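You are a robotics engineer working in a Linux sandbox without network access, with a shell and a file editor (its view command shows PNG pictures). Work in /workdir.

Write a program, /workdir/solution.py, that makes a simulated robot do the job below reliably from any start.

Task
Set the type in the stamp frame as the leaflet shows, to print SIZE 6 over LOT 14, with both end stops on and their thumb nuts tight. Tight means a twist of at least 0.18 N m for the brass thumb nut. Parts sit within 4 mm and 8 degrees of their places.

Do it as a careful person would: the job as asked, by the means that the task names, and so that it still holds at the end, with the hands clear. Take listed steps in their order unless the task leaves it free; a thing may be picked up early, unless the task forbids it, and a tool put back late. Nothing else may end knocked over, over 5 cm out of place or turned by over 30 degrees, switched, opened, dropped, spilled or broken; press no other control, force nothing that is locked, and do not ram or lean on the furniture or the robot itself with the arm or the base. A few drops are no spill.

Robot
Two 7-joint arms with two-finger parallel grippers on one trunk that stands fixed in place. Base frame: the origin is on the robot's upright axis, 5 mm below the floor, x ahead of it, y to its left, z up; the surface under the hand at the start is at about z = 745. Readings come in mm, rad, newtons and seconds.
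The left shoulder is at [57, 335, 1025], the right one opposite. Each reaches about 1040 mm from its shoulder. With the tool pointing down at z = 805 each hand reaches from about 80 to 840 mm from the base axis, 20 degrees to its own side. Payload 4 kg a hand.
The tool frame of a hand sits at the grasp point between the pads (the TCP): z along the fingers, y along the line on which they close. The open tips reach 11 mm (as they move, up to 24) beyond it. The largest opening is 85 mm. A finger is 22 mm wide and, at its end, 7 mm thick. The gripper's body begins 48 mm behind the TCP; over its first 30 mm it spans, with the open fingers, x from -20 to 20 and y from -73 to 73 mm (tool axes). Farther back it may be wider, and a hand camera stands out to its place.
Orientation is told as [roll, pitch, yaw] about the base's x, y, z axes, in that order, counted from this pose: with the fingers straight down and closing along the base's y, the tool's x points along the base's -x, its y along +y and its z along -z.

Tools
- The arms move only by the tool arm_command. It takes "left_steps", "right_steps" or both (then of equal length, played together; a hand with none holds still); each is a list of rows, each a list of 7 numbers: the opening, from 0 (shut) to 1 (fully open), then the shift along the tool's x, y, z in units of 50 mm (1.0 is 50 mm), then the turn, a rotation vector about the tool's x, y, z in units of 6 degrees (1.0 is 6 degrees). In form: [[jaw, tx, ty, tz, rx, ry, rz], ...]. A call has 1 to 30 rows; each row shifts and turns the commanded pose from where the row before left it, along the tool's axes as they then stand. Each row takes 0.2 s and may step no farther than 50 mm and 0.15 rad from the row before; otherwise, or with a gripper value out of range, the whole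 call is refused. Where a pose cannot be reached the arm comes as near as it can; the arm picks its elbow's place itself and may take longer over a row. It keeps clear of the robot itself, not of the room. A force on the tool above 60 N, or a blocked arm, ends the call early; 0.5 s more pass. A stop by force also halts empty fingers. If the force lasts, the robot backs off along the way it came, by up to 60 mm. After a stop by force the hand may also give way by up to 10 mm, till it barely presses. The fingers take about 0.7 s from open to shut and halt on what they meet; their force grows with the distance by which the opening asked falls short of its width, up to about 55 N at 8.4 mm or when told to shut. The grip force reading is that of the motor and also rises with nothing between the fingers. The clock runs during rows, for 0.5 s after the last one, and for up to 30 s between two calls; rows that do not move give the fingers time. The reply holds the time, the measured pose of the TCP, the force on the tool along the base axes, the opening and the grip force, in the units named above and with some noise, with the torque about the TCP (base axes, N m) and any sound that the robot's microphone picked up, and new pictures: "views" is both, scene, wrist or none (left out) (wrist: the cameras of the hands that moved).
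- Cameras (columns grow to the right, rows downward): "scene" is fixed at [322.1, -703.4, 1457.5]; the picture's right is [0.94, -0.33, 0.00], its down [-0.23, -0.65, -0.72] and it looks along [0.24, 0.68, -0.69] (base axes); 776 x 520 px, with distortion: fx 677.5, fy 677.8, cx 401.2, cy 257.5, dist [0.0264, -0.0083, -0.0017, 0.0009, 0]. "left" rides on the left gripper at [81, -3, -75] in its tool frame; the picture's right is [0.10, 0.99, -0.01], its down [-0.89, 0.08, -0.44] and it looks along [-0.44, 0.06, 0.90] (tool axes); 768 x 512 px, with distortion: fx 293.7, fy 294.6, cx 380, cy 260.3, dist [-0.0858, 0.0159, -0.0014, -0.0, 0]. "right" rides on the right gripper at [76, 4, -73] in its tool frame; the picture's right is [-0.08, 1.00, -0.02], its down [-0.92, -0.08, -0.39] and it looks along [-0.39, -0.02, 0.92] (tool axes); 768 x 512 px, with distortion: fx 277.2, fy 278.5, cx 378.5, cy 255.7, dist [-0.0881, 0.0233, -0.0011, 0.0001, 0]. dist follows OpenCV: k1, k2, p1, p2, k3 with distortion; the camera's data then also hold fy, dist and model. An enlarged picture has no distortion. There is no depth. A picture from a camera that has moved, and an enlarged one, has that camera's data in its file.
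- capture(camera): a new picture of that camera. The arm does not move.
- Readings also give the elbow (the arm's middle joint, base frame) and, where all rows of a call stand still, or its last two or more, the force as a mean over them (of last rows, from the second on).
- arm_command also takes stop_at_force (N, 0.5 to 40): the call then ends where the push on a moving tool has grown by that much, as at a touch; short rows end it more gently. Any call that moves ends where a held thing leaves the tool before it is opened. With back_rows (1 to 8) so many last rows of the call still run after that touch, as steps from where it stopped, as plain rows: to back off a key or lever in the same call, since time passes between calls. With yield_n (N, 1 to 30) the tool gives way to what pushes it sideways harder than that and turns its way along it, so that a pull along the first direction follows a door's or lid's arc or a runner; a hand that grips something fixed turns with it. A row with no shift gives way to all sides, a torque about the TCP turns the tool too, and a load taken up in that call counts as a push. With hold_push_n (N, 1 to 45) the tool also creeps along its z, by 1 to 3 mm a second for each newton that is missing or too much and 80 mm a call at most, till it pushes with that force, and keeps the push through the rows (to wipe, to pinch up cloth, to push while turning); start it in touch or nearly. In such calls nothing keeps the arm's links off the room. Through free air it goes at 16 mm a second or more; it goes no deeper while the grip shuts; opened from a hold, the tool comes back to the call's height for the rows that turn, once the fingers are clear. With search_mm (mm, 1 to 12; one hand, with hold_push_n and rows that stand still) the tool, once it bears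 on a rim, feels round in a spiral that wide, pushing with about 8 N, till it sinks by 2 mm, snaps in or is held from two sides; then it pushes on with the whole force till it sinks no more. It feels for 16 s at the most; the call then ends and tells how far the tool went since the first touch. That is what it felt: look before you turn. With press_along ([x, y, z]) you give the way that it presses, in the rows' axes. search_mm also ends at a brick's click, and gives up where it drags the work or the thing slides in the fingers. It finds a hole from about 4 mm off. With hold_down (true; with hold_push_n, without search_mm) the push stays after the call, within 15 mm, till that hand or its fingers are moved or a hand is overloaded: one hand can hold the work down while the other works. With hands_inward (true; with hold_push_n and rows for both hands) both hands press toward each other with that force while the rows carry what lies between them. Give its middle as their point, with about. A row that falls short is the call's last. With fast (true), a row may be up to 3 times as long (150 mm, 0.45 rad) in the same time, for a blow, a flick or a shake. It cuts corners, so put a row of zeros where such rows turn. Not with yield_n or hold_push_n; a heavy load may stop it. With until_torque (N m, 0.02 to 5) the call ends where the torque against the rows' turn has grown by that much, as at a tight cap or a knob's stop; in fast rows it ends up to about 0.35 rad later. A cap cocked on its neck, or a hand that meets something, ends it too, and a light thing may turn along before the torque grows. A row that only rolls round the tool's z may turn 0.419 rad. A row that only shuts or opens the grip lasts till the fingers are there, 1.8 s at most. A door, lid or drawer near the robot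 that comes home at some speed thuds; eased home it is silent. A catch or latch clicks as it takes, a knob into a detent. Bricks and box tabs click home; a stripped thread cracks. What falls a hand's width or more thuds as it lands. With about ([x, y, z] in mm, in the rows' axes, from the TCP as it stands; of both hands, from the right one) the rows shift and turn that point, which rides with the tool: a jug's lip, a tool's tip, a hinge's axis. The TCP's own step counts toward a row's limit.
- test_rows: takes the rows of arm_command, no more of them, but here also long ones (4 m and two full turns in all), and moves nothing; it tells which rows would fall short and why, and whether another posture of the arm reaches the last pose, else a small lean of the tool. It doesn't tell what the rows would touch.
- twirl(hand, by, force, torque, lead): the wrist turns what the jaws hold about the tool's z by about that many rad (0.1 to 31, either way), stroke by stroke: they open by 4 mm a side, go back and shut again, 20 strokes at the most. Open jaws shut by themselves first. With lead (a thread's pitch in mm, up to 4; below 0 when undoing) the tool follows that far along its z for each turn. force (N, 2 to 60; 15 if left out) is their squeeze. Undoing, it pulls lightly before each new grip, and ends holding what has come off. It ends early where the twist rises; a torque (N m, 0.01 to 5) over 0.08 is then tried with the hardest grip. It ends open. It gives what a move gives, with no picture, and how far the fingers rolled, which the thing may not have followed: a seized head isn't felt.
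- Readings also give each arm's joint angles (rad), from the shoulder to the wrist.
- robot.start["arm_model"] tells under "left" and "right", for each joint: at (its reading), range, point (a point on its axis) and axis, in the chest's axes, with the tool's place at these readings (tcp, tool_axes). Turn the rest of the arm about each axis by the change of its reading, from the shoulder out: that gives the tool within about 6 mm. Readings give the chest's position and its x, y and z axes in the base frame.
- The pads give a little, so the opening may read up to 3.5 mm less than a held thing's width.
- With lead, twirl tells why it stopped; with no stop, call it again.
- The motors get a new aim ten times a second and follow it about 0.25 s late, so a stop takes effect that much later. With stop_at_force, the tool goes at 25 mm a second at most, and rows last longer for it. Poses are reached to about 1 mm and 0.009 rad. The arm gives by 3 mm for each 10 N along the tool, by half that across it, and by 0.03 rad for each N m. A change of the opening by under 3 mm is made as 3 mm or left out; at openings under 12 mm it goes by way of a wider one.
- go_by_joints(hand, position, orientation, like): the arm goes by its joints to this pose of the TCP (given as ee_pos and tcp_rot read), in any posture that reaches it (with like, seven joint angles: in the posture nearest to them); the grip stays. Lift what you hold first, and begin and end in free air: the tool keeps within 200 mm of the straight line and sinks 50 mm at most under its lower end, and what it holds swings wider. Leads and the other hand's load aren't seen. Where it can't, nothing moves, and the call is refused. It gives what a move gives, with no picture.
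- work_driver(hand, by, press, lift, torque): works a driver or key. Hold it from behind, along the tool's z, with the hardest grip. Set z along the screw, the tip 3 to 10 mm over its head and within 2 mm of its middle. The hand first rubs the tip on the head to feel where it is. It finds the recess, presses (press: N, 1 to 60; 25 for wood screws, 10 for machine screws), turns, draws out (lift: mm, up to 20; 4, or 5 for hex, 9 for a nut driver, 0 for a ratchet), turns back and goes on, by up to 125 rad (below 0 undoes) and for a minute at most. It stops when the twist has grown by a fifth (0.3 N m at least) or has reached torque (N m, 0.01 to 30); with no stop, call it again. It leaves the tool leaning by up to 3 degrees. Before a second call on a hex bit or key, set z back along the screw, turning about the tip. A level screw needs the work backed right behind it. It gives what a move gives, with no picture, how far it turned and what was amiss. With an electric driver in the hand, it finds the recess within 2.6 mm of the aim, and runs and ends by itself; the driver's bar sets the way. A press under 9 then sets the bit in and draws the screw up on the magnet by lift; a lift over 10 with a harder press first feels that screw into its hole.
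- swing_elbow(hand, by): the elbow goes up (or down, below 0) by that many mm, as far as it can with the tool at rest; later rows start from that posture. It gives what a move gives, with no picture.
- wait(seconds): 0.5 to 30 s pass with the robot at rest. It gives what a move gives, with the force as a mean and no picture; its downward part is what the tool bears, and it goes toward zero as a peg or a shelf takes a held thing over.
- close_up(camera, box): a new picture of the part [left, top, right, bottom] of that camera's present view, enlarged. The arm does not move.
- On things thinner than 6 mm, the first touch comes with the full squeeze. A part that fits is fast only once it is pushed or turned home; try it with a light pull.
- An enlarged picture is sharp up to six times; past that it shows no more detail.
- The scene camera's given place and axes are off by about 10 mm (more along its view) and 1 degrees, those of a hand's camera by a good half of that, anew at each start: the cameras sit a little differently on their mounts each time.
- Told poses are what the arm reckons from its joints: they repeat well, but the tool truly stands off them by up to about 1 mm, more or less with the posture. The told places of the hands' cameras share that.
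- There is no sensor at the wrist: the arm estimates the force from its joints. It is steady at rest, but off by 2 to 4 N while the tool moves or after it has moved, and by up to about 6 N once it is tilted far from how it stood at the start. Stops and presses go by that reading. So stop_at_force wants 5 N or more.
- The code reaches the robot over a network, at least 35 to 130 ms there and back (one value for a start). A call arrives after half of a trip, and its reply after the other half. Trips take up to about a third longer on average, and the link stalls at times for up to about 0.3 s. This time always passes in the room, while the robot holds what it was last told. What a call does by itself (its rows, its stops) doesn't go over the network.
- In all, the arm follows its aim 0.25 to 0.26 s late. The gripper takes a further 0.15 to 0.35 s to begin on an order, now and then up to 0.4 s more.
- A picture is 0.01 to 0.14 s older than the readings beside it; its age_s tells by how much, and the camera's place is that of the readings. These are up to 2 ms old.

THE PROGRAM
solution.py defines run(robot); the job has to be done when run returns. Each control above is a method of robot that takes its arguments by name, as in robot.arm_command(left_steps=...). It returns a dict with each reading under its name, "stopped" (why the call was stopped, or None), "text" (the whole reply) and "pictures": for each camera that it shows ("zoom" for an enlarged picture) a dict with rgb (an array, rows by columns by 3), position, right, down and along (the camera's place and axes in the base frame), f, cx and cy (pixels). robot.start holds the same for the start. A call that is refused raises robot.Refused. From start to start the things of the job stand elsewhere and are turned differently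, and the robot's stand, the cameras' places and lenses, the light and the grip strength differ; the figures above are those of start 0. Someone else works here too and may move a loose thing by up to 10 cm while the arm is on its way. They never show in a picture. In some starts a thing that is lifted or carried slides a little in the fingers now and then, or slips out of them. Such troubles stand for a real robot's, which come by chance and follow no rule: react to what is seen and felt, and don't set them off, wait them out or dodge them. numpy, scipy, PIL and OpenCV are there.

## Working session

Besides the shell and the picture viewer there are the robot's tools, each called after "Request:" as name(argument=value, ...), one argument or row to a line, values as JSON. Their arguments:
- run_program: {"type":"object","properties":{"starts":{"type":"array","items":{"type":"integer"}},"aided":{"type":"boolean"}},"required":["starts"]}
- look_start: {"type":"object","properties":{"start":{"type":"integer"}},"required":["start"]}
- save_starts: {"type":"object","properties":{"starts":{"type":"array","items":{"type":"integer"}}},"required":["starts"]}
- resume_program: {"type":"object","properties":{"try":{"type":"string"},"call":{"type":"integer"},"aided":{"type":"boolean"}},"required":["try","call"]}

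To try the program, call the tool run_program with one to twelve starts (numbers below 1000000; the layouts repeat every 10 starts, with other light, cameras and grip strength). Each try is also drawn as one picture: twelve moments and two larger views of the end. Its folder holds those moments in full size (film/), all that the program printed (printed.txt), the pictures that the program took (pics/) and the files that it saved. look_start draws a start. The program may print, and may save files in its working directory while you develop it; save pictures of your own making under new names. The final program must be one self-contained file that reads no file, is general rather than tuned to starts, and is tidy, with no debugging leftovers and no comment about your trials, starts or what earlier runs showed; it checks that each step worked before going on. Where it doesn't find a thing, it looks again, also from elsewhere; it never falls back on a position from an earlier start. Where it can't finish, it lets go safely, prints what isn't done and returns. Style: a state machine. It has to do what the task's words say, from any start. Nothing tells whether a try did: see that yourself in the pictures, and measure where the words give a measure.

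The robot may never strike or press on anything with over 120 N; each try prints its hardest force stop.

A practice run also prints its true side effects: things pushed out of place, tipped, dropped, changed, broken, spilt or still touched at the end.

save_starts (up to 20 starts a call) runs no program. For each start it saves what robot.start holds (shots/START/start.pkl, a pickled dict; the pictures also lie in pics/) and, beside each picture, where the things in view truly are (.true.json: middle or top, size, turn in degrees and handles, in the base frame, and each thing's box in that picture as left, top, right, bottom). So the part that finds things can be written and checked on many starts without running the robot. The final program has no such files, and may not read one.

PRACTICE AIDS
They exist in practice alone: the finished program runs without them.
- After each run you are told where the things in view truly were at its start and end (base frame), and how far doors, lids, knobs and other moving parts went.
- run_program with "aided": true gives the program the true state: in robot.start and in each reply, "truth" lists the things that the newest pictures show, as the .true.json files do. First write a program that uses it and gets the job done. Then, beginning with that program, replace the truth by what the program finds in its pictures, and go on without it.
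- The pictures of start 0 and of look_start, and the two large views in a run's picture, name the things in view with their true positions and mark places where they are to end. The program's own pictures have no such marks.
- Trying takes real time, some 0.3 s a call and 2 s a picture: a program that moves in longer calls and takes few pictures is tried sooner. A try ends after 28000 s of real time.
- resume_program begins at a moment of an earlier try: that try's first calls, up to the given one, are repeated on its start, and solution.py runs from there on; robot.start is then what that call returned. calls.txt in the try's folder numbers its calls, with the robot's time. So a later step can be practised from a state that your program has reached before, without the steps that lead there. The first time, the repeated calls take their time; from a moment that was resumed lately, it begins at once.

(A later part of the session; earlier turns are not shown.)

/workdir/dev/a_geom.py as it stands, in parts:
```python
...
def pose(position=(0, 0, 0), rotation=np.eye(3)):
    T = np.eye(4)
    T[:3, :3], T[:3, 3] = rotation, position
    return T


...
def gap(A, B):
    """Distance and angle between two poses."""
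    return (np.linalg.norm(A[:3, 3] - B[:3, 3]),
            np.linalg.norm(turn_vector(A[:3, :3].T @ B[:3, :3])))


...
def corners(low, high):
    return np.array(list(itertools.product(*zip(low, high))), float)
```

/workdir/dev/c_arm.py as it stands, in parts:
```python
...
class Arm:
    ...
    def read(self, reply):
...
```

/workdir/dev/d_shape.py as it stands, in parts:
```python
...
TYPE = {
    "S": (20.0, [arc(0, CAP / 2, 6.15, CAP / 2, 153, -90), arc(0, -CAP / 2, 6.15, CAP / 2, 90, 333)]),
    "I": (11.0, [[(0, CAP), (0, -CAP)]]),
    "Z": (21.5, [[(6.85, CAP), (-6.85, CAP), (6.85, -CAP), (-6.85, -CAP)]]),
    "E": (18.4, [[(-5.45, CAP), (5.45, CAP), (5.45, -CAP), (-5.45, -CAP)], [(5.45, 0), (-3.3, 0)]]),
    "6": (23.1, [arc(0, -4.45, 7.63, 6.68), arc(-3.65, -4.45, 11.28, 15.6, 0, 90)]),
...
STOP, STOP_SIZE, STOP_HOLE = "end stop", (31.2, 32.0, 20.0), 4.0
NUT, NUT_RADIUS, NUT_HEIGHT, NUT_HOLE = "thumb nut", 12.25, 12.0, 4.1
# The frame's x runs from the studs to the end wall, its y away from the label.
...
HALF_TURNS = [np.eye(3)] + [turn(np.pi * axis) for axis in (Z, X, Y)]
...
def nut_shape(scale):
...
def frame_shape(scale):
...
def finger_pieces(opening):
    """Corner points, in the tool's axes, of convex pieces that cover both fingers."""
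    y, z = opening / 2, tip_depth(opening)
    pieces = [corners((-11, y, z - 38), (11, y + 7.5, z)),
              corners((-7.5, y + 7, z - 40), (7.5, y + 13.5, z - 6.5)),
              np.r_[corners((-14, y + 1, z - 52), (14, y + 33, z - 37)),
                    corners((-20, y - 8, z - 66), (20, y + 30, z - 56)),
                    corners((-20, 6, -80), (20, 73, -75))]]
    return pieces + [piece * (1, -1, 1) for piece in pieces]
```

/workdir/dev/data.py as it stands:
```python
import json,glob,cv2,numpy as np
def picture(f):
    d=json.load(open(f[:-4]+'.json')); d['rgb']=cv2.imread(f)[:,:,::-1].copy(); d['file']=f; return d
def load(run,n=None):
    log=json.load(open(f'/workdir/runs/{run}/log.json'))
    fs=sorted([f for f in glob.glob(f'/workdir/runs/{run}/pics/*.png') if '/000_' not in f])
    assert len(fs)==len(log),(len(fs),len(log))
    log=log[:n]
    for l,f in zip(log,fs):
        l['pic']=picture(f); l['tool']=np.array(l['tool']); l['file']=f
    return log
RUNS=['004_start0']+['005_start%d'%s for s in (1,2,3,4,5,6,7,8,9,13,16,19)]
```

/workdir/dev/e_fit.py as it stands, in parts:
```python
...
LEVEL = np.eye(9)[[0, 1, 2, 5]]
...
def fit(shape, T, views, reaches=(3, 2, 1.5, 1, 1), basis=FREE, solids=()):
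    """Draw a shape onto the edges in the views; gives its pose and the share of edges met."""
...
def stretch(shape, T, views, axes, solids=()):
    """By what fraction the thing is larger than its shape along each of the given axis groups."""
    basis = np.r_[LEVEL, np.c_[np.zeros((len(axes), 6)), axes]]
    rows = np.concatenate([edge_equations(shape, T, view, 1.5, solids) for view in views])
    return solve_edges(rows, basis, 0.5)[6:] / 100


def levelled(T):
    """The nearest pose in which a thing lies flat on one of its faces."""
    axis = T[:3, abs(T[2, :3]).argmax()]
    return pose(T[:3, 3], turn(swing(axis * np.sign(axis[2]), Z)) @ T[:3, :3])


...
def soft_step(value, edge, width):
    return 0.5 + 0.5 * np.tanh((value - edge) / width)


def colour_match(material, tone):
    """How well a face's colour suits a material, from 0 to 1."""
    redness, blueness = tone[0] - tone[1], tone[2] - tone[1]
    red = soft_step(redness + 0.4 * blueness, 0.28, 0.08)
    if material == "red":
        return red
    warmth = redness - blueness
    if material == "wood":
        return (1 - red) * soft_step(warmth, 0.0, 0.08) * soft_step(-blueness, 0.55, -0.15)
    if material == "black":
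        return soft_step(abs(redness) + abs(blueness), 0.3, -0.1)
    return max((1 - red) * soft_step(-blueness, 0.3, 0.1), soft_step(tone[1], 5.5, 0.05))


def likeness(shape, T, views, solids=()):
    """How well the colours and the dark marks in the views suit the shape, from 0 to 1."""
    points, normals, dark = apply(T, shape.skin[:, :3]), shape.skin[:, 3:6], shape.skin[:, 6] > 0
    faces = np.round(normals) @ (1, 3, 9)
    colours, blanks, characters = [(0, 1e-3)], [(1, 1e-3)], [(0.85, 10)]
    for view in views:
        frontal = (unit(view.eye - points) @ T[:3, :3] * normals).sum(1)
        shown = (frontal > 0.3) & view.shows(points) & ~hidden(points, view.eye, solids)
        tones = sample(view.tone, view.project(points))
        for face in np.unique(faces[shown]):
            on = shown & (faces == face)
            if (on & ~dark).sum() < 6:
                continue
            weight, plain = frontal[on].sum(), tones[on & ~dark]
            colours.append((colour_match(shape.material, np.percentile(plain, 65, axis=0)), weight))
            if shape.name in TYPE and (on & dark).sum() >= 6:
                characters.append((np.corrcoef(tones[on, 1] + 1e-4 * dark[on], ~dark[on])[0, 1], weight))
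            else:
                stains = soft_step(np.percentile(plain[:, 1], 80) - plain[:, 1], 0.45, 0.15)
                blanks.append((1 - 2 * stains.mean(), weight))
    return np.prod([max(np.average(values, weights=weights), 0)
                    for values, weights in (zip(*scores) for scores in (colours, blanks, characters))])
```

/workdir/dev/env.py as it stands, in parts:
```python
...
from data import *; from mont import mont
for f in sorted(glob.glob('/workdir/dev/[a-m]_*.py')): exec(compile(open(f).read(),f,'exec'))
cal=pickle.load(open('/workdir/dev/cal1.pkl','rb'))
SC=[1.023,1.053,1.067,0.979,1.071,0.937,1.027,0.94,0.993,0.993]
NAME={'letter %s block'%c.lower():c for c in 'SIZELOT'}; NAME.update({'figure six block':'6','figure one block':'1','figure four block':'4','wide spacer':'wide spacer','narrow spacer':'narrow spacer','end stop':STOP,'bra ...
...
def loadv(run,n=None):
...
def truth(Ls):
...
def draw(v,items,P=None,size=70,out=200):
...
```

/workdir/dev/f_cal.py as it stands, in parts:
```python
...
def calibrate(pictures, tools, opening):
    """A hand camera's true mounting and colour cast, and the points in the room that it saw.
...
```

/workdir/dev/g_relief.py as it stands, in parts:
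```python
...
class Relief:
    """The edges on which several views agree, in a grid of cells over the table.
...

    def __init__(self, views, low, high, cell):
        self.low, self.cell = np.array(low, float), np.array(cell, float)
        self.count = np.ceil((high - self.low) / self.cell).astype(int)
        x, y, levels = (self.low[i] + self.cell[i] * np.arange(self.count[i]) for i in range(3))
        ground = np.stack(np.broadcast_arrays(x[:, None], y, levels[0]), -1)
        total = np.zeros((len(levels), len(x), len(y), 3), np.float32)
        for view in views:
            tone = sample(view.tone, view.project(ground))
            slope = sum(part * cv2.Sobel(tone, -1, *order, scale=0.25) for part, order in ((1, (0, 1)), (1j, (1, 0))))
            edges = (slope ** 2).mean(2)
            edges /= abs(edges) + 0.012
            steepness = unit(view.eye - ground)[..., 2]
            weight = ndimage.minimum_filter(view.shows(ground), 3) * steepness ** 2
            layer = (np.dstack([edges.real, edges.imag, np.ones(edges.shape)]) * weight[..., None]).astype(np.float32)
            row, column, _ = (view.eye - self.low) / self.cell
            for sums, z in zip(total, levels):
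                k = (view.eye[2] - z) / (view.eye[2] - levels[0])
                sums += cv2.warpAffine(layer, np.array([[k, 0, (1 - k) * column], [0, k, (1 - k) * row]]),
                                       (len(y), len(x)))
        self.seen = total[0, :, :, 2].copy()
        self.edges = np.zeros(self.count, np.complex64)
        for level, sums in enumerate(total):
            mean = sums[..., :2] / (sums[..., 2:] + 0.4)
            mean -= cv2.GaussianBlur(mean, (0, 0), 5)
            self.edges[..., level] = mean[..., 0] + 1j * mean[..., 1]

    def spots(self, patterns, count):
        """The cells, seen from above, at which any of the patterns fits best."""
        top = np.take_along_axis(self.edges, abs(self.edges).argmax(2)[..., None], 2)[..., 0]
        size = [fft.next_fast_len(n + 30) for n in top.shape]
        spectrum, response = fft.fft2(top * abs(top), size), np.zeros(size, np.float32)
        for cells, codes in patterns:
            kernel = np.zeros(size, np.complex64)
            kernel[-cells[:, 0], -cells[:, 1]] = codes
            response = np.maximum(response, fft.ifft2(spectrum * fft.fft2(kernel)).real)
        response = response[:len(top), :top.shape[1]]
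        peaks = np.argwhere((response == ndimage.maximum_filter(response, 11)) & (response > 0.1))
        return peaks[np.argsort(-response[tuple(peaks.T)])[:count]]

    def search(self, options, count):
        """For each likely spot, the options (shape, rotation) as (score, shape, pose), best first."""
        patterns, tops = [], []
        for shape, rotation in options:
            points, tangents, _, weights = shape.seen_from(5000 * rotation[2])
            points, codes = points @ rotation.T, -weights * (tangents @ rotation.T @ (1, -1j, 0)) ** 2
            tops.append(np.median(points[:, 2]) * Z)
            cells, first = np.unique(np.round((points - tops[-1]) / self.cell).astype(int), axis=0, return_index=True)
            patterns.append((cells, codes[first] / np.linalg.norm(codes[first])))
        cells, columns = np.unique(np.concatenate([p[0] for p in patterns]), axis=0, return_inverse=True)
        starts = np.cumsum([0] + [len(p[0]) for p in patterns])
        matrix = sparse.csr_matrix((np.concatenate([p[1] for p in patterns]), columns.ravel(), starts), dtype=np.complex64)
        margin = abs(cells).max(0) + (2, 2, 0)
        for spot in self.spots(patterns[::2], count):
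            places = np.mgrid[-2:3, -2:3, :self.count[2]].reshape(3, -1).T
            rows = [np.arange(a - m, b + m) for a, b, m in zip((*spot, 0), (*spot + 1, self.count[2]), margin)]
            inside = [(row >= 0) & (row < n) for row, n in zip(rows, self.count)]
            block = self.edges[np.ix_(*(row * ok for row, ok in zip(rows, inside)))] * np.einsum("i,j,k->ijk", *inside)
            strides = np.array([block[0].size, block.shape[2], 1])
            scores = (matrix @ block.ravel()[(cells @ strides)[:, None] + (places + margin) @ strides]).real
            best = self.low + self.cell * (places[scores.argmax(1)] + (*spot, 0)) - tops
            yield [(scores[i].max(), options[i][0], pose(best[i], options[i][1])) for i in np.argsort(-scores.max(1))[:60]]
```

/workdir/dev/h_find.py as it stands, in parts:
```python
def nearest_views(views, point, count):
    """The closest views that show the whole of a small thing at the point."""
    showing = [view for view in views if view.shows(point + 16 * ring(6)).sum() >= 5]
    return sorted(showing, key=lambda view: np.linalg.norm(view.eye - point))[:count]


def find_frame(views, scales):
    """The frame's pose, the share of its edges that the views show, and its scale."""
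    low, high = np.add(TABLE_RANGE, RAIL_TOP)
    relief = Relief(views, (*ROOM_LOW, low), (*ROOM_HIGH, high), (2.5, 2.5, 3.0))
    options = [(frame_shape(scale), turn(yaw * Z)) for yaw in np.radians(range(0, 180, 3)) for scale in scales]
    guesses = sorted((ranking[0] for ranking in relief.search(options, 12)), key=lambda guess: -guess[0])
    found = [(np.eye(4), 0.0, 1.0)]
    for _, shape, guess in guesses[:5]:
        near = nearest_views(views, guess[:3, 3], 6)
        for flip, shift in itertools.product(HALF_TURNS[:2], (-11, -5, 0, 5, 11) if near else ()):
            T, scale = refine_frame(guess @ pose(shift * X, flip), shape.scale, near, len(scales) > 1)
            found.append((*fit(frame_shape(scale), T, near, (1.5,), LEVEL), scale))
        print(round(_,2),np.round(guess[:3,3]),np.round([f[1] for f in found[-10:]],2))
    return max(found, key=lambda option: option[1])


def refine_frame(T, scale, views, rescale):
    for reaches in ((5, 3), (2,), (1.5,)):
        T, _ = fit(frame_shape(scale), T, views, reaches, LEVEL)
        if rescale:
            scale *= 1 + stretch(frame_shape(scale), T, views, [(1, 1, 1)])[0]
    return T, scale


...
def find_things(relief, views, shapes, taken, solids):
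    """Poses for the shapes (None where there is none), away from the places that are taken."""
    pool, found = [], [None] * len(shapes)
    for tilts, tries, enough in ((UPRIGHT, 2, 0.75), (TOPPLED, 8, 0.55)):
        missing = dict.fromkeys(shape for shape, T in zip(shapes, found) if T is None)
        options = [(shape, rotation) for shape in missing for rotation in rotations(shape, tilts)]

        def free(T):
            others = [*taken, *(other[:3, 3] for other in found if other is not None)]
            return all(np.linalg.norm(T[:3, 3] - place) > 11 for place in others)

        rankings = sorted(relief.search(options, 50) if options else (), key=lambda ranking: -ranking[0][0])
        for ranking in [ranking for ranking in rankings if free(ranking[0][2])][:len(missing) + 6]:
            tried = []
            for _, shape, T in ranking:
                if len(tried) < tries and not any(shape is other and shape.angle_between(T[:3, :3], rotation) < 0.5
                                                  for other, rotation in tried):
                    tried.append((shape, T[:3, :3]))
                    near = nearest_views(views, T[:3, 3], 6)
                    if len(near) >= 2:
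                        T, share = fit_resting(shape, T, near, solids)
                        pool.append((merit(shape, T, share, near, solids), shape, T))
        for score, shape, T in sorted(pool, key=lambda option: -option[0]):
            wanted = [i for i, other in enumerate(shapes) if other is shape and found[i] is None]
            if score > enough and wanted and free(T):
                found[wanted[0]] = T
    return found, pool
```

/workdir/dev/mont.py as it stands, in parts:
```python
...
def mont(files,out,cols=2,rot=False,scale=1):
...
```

View /workdir/v/m.png

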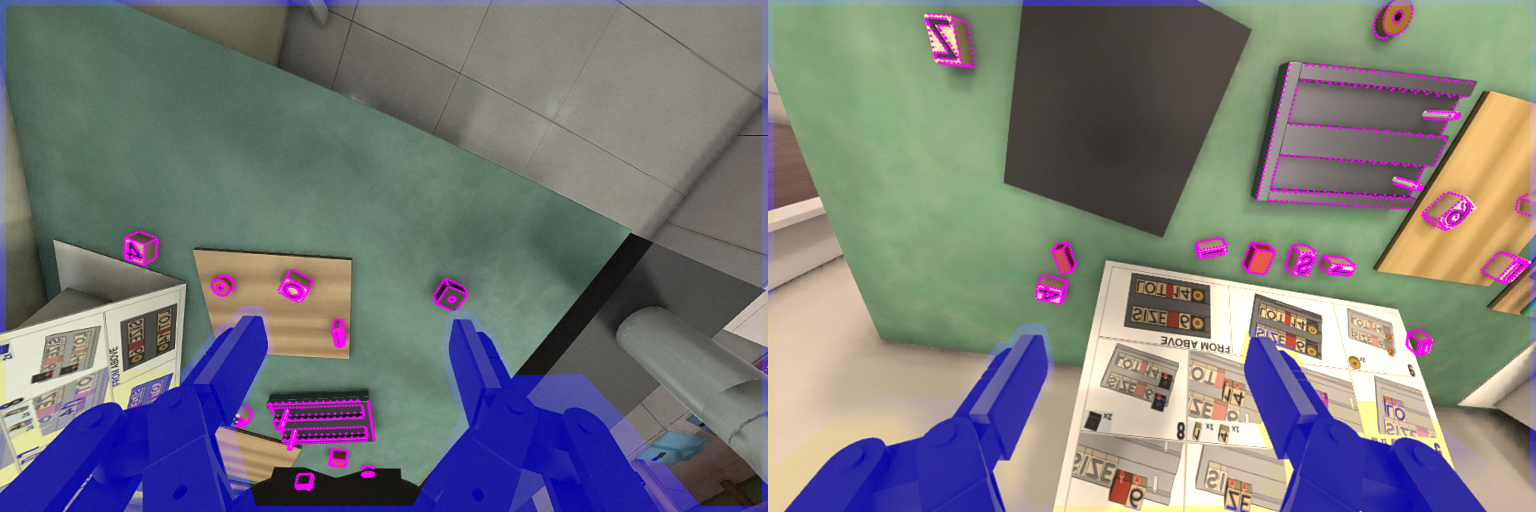

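```bash
cd /workdir; python - <<'EOF'
def sub(f,a,b):
    s=open('/workdir/dev/'+f).read(); assert a in s,(f,a); open('/workdir/dev/'+f,'w').write(s.replace(a,b))
sub('d_shape.py',"    return pieces + [piece * (1, -1, 1) for piece in pieces]","    return [corners((-20, -25, -80), (20, 25, -48)), *pieces, *(piece * (1, -1, 1) for piece in pieces)]")
sub('d_shape.py',"cover both fingers","cover the palm and fingers")
sub('h_find.py','''    return sorted(showing, key=lambda view: np.linalg.norm(view.eye - point))[:count]
''','''    distances = [np.linalg.norm(view.eye - point) for view in showing]
    return [showing[i] for rank, i in enumerate(np.argsort(distances)[:count])
            if rank < 3 or distances[i] < 1.5 * min(distances)]
''')
sub('e_fit.py','''    warmth = redness - blueness
    if material == "wood":
        return (1 - red) * soft_step(warmth, 0.0, 0.08) * soft_step(-blueness, 0.55, -0.15)
    if material == "black":
        return soft_step(abs(redness) + abs(blueness), 0.3, -0.1)
    return max((1 - red) * soft_step(-blueness, 0.3, 0.1), soft_step(tone[1], 5.5, 0.05))
''','''    glare = soft_step(tone[1], 5.45, 0.06)
    if material == "black":
        return (1 - glare) * soft_step(abs(redness) + abs(blueness), 0.3, -0.1)
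    if material == "wood":
        return max(glare, (1 - red) * soft_step(redness - blueness, 0.03, 0.08) * soft_step(blueness, -0.55, 0.15))
    return max(glare, (1 - red) * soft_step(blueness, -0.2, -0.12))
''')
sub('g_relief.py',"abs(edges) + 0.012","abs(edges) + faintest ** 2")
sub('g_relief.py',"low, high, cell):","low, high, cell, faintest=0.1):")
sub('g_relief.py',"fft.fft2(top * abs(top), size)","fft.fft2(top, size)")
sub('h_find.py',"(2.5, 2.5, 3.0))","(2.5, 2.5, 3.0), 0.04)")
sub('h_find.py',"guesses[:5]","guesses[:2]")
sub('e_fit.py',"blanks.append((1 - 2 * stains.mean(), weight))","blanks.append((1 - stains.mean() * (2 if shape.name in TYPE else 0.7), weight))")
EOF
cat > /tmp/t2.py <<'EOF'
exec(open('dev/env.py').read())
for run in RUNS:
    L=loadv(run,14); tr=truth(L); F=[T for n,T,t in tr if n=='frame'][0]
    V=[l['v'] for l in L[:14]]
    t=time.time(); T,q,s=find_frame(V,(0.94,1.0,1.06)); 
    print(run,'%.1fs'%(time.time()-t),np.round(T[:3,3]-F[:3,3],1),np.round(np.degrees(gap(T,F)[1]),1),'q %.2f s %.3f true %.3f'%(q,s,SC[int(run.split('start')[1])%10]))
EOF
sed -i "/if run=='005_start4'/d" /tmp/t4.py
export OMP_NUM_THREADS=1 OPENBLAS_NUM_THREADS=1
(python /tmp/t2.py 2>&1 | sed 's/np.float64//g' > /tmp/o2) & python /tmp/t4.py 2>&1 | sed 's/np.float64//g'; wait; cut -c1-90 /tmp/o2
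```

```text
start0 12.1 S 0.98 I 0.99 Z 1.00 E 0.96 6 0.97 L 0.99 O 1.00 T 0.99 1 0.96 4 1.00 wid 0.92 nar 0.91 end 0.89 thu 0.86 end 0.89 thu 0.74 | next T 0.57@0 S 0.57@1 thu 0.56@1
start1 12.7 S 0.78 I 0.95 Z 0.90 E 0.91 6 0.97 L 0.98 O 0.95 T 0.98 1 0.91 4 0.94 wid 0.91 nar 0.91 end 0.88 thu 0.86 end 0.88 thu 0.71 | next L 0.64@1 S 0.60@1 thu 0.56@225
start2 16.7 S 0.93 I 0.98 Z 0.91 E 0.97 6 0.96 L 0.97 O 0.99 T 0.95 1 0.96 4 0.69 wid 0.90 nar 0.89 end 0.89 thu 0.86 end 0.88 thu 0.80 | next L 0.68@1 4 0.54@129 4 0.53@129
start3 9.2 S 0.90 I 0.97 Z 0.93 E 0.95 6 0.96 L 0.98 O 0.98 T 0.97 1 0.90 4 0.93 wid 0.90 nar 0.88 end 0.89 thu 0.80 end 0.87 thu 0.75 | next L 0.70@1 E 0.50@0 6 0.49@1
start4 9.6 S 0.91 I 0.95 Z 0.87 E 0.95 6 0.94 L 0.93 O 0.97 T 0.99 1 0.84 4 0.90 wid 0.91 nar 0.91 end 0.89 thu 0.77(4,0) end 0.89 thu 0.75 | next S 0.60@0 S 0.58@2 6 0.52@2
start5 16.9 S 0.94 I 0.94 Z 0.90 E 0.76 6 0.95 L 0.93 O 0.92 T 0.96 1 0.74 4 0.88 wid 0.90 nar 0.90 end 0.87 thu 0.79 end 0.87(1,89) thu 0.71 | next 1 0.62@67 1 0.62@67 1 0.59@68
start6 15.7 S 0.84(4,180) I 0.97 Z 0.84 E 0.89 6 0.94 L 0.97 O 0.89 T 0.94 1 0.92 4 0.92 wid 0.91 nar 0.87 end 0.88 thu 0.87 end 0.85 thu 0.82 | next L 0.69@1 S 0.68@1 S 0.58@32
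start7 15.2 S 0.94 I 0.96 Z 0.96 E 0.91 6 0.94 L 0.96 O 0.96 T 0.96 1 0.93 4 0.98 wid 0.90 nar 0.90 end 0.87 thu 0.88 end 0.87 thu 0.70 | next thu 0.64@169 S 0.61@1 nar 0.54@3
start8 8.9 S 0.92 I 0.80 Z 0.88 E 0.81 6 0.95 L 0.92 O 0.88 T 0.89 1 0.78 4 0.95 wid 0.90 nar 0.87 end 0.89 thu 0.85 end 0.88(1,90) thu 0.81 | next 6 0.51@1 E 0.41@1 1 0.35@2
start9 14.5 S 0.96 I 0.93 Z 0.91 E 0.76 6 0.91 L 0.86 O 0.92 T 0.97 1 0.88 4 0.93 wid 0.91 nar 0.86 end 0.89 thu 0.79 end 0.89 thu 0.73 | next wid 0.83@1 wid 0.59@7 wid 0.50@10
start13 13.0 S 0.81 I 0.93 Z 0.88 E 0.88 6 0.91 L 0.90 O 0.96 T 0.83 1 0.81 4 0.81 wid 0.90 nar 0.87 end 0.89 thu 0.81 end 0.77 thu 0.73 | next L 0.64@1 thu 0.61@0 thu 0.57@2
start16 15.6 S 0.79(4,90) I 0.93 Z 0.78 E 0.84 6 0.93 L 0.96 O 0.93 T 0.86 1 0.87 4 0.89 wid 0.90 nar 0.85 end 0.86 thu 0.80 end 0.81 thu 0.76 | next S 0.78@2 S 0.62@80 S 0.56@1
start19 16.9 S 0.85 I 0.84 Z 0.76 E 0.69 6 0.79 L 0.78 O 0.86 T 0.83 1 0.86 4 0.91 wid 0.90 nar 0.88 end 0.88 thu 0.81 end 0.84(2,90) thu 0.76 | next L 0.60@1 E 0.54@65 E 0.54@65
5.61 [558.  22. 744.] [0.51 0.49 0.54 0.54 0.49 0.69 0.68 0.51 0.51 0.45]
3.23 [560. -15. 744.] [0.39 0.42 0.43 0.44 0.46 0.4  0.43 0.43 0.46 0.49]
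004_start0 8.6s [ 0.1  0.7 -1.5] 0.4 q 0.69 s 1.024 true 1.023
5.55 [545. -10. 743.] [0.48 0.48 0.5  0.5  0.47 0.64 0.64 0.5  0.47 0.42]
3.6 [545. -42. 743.] [0.39 0.4  0.4  0.42 0.43 0.4  0.41 0.41 0.43 0.46]
005_start1 8.5s [-0.2  0.   0. ] 0.0 q 0.64 s 1.052 true 1.053
5.79 [530.  62. 734.] [0.49 0.49 0.5  0.49 0.47 0.62 0.49 0.48 0.48 0.43]
3.74 [492.  48. 734.] [0.37 0.4  0.4  0.41 0.43 0.38 0.4  0.41 0.43 0.46]
005_start2 8.7s [-0.2 -0.3  0.7] 0.1 q 0.62 s 1.071 true 1.067
5.23 [590. 110. 741.] [0.48 0.52 0.52 0.49 0.45 0.65 0.52 0.51 0.47 0.45]
2.85 [568. 302. 726.] [0.22 0.23 0.26 0.26 0.22 0.22 0.28 0.28 0.23 0.21]
005_start3 8.5s [-0.4 -0.5 -0.3] 0.3 q 0.65 s 0.983 true 0.979
5.3 [508.  58. 734.] [0.5  0.51 0.52 0.51 0.46 0.65 0.5  0.52 0.5  0.45]
2.38 [645. 472. 719.] [0.31 0.33 0.36 0.35 0.34 0.33 0.32 0.39 0.37 0.33]
005_start4 7.2s [ 0.5 -0.1 -0.7] 0.3 q 0.65 s 1.074 true 1.071
5.63 [510.  20. 736.] [0.47 0.46 0.49 0.49 0.47 0.63 0.63 0.5  0.49 0.45]
2.63 [712. 222. 720.] [0.2  0.24 0.24 0.2  0.2  0.2  0.23 0.23 0.2  0.2 ]
005_start5 8.8s [-0.4 -0.2 -0.5] 0.4 q 0.63 s 0.938 true 0.937
5.31 [552.  75. 735.] [0.48 0.47 0.5  0.49 0.48 0.64 0.64 0.48 0.47 0.44]
2.48 [590. 500. 723.] [0.29 0.31 0.32 0.31 0.31 0.31 0.31 0.32 0.32 0.31]
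005_start6 6.9s [0.9 0.9 0.3] 0.3 q 0.64 s 1.029 true 1.027
5.44 [550.  75. 736.] [0.49 0.51 0.53 0.52 0.46 0.65 0.52 0.52 0.51 0.45]
2.67 [622. 505. 723.] [0.28 0.3  0.34 0.3  0.31 0.32 0.32 0.35 0.3  0.33]
005_start7 7.2s [-1.   0.6 -1.1] 0.2 q 0.65 s 0.943 true 0.940
5.28 [575. 150. 738.] [0.41 0.42 0.43 0.41 0.38 0.58 0.57 0.44 0.44 0.38]
2.67 [655. -95. 724.] [0.2  0.25 0.18 0.18 0.19 0.19 0.18 0.19 0.16 0.17]
005_start8 8.5s [ 1.1 -0.6 -0.9] 0.3 q 0.58 s 0.994 true 0.993
5.86 [492.  58. 729.] [0.46 0.47 0.48 0.46 0.45 0.58 0.49 0.48 0.47 0.41]
2.31 [635. 525. 717.] [0.3  0.32 0.32 0.3  0.32 0.32 0.33 0.34 0.32 0.32]
005_start9 7.5s [ 1.5 -0.8 -1.1] 0.4 q 0.58 s 0.998 true 0.993
5.02 [592. 102. 741.] [0.45 0.44 0.47 0.47 0.44 0.6  0.6  0.6  0.47 0.46]
3.19 [598.  62. 741.] [0.31 0.34 0.35 0.37 0.37 0.33 0.35 0.36 0.37 0.39]
005_start13 8.8s [-0.1  0.4 -2.3] 0.3 q 0.60 s 0.987 true 0.979
5.4 [552.  72. 735.] [0.5  0.48 0.5  0.5  0.48 0.64 0.57 0.47 0.47 0.44]
2.85 [708. -78. 719.] [0.19 0.23 0.21 0.22 0.18 0.18 0.2  0.19 0.19 0.19]
005_start16 9.3s [-0.1 -1.  -0.5] 0.1 q 0.64 s 1.031 true 1.027
5.62 [490.  58. 729.] [0.45 0.44 0.46 0.46 0.45 0.58 0.58 0.46 0.46 0.38]
3.64 [455.  55. 729.] [0.36 0.37 0.38 0.4  0.41 0.36 0.38 0.39 0.44 0.45]
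005_start19 8.3s [-0.4 -0.6  0.2] 0.2 q 0.58 s 0.994 true 0.993
```

```bash
cd /workdir; cat > dev/sub.py <<'EOF'
def sub(f,a,b):
    s=open('/workdir/dev/'+f).read(); assert s.count(a)==1,(f,a,s.count(a)); open('/workdir/dev/'+f,'w').write(s.replace(a,b))
EOF
python - <<'EOF'
exec(open('/workdir/dev/sub.py').read())
s=open('/workdir/dev/h_find.py').read()
a=s.index("    guesses = sorted("); b=s.index("def refine_frame")
s=s[:a]+'''    found = [(np.eye(4), 0.0, 1.0)]
    for (_, shape, guess), *_ in relief.search(options, 8)[:1]:
        near = nearest_views(views, guess[:3, 3], 6)
        for flip, shift in itertools.product(HALF_TURNS[:2], (-11, -5, 0, 5, 11) if near else ()):
            T, scale = refine_frame(guess @ pose(shift * X, flip), shape.scale, near, len(scales) > 1)
            found.append((*fit(frame_shape(scale), T, near, (1.5,), LEVEL), scale))
    return max(found, key=lambda option: option[1])


'''+s[b:]
open('/workdir/dev/h_find.py','w').write(s)
sub('h_find.py',"sorted(relief.search(options, 50) if options else (), key=lambda ranking: -ranking[0][0])","relief.search(options, 50) if options else []")
sub('g_relief.py',"        for spot in self.spots","        rankings = []\n        for spot in self.spots")
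sub('g_relief.py',"            yield [(scores[i].max(), options[i][0], pose(best[i], options[i][1])) for i in np.argsort(-scores.max(1))[:60]]\n","""            rankings.append([(scores[i].max(), options[i][0], pose(best[i], options[i][1]))
                             for i in np.argsort(-scores.max(1))[:80]])
        return sorted(rankings, key=lambda ranking: -ranking[0][0])
""")
sub('d_shape.py',"12.25, 12.0, 4.1","11.8, 12.0, 4.1")
EOF
cat > /tmp/t7.py <<'EOF'
exec(open('dev/env.py').read())
th=pickle.load(open('dev/things.pkl','rb')); np.set_printoptions(precision=2,suppress=True,linewidth=200); ims=[]
L=loadv('006_start0') if ('006_start0','left') in cal else None
print(L is None and list(cal))
for run in RUNS[:8]:
    L=loadv(run); s=SC[int(run.split('start')[1])%10]; sh=nut_shape(s)
    for n,T in th[run]:
        if n!=NUT: continue
        V=nearest_views([l['v'] for l in L[14:]],T[:3,3],3)
        T,q=fit(sh,levelled(T),V,basis=LEVEL); T1,q1=fit(sh,T,V[:1],basis=LEVEL)
        print(run,'%.2f'%q,stretch(sh,T,V,[(1,1,0),(0,0,1)]),T1[:3,3]-T[:3,3],'%.2f'%q1)
        ims.append(draw(V[0],[(sh,T1)],T[:3,3],44,250))
mont(ims[:12],'v/m.png',6)
EOF
python /tmp/t7.py | cut -c1-200
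```

```text
False
004_start0 0.86 [-0.   -0.   -0.06] [-0.03 -0.47 -2.59] 0.98
004_start0 0.78 [-0.01 -0.01  0.02] [ 0.1  -0.2   0.13] 0.84
005_start1 0.79 [-0.  -0.  -0.1] [-0.1   0.02 -0.21] 0.87
005_start1 0.76 [-0.02 -0.02  0.02] [ 0.06  0.1  -2.5 ] 0.93
005_start2 0.82 [-0.01 -0.01 -0.08] [ 1.02  0.62 -2.  ] 0.88
005_start2 0.78 [-0.01 -0.01 -0.08] [-0.52  0.12 -1.53] 0.94
005_start3 0.77 [-0.01 -0.01 -0.05] [-0.41  0.15 -0.77] 0.76
005_start3 0.73 [-0.01 -0.01 -0.05] [ 1.88  1.66 -3.59] 0.82
005_start4 0.58 [-0.02 -0.02 -0.07] [ 0.38  1.19 -2.18] 0.61
005_start4 0.66 [-0.02 -0.02  0.11] [0.87 1.61 2.4 ] 0.68
005_start5 0.74 [-0.01 -0.01 -0.  ] [ 0.96 -1.57 -1.86] 0.80
005_start5 0.79 [-0.01 -0.01 -0.07] [ 1.41  0.96 -2.78] 0.84
005_start6 0.82 [ 0.    0.   -0.05] [ 0.23 -0.34  0.98] 0.84
005_start6 0.74 [-0.02 -0.02 -0.09] [-1.3  -0.52 -2.6 ] 0.82
005_start7 0.72 [-0.   -0.   -0.12] [0.27 0.08 1.06] 0.76
005_start7 0.74 [ 0.   0.  -0.1] [ 1.15  1.34 -2.46] 0.77
```

View /workdir/v/m.png

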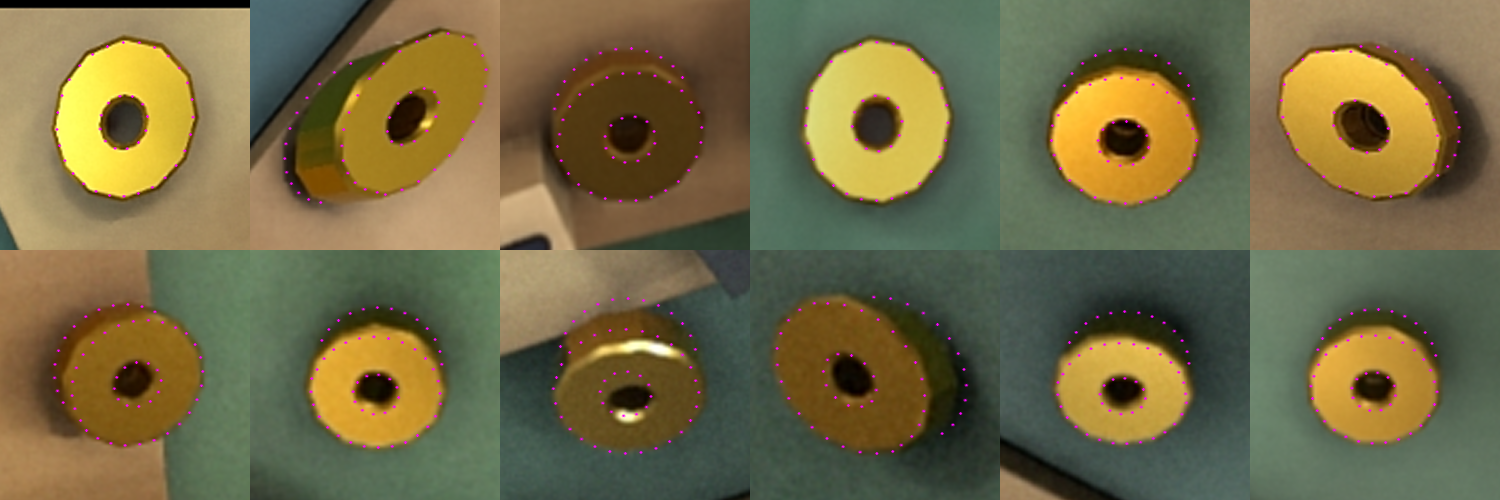

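```bash
cd /workdir; cat > /tmp/t8.py <<'EOF'
exec(open('dev/env.py').read())
fr=pickle.load(open('dev/frames.pkl','rb')); th=pickle.load(open('dev/things.pkl','rb')); ims=[]; pts={}
for run in RUNS:
    L=loadv(run,14); F,s=fr[run]; z=F[2,3]
    d={t['name']:t for l in L for t in l['truth']}
    print(run,d.get('brass thumb nut',{}).get('size'),round(s,2),[(k,t['centre'],t['size']) for k,t in d.items() if k not in NAME])
    P=np.concatenate([calibrate([l['pic'] for l in L if l['hand']==h],[l['tool'] for l in L if l['hand']==h],85.1)[2] for h in('left','right')]); pts[run]=P
    if len(ims)<4:
        R=Relief([l['v'] for l in L],(*ROOM_LOW,z),(*ROOM_HIGH,z+60),(1.5,1.5,2.5))
        m=abs(R.edges); best=m.argmax(2); mx=m.max(2); ok=(mx>0.35)&(mx>np.median(m,2)+0.2)
        hsv=np.dstack([(best*4).astype(np.uint8),np.full(best.shape,255,np.uint8),(ok*255).astype(np.uint8)])
        im=cv2.cvtColor(hsv,cv2.COLOR_HSV2BGR)
        for p in P[P[:,2]>z+45]: cv2.circle(im,(int((p[1]-R.low[1])/1.5),int((p[0]-R.low[0])/1.5)),1,(255,255,255),-1)
        ims.append(im[::-1,::-1])
pickle.dump(pts,open('dev/pts.pkl','wb'))
mont(ims,'v/m.png',2)
EOF
python /tmp/t8.py | cut -c1-300
```

```text
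004_start0 [26.0, 26.0, 12.0] 1.02 []
005_start1 [26.0, 26.0, 13.0] 1.05 []
005_start2 [27.0, 27.0, 13.0] 1.08 []
005_start3 [25.0, 25.0, 12.0] 0.98 []
005_start4 [27.0, 27.0, 13.0] 1.07 []
005_start5 [23.0, 23.0, 11.0] 0.94 []
005_start6 [26.0, 26.0, 12.0] 1.03 []
005_start7 [24.0, 24.0, 11.0] 0.94 []
005_start8 [25.0, 25.0, 12.0] 0.99 [('stamp leaflet', [920.0, 128.0, 872.0], [420.0, 193.0, 265.0])]
005_start9 [25.0, 25.0, 12.0] 1.0 []
005_start13 [25.0, 25.0, 12.0] 0.98 []
005_start16 [26.0, 26.0, 12.0] 1.03 []
005_start19 [25.0, 25.0, 12.0] 1.0 []
```

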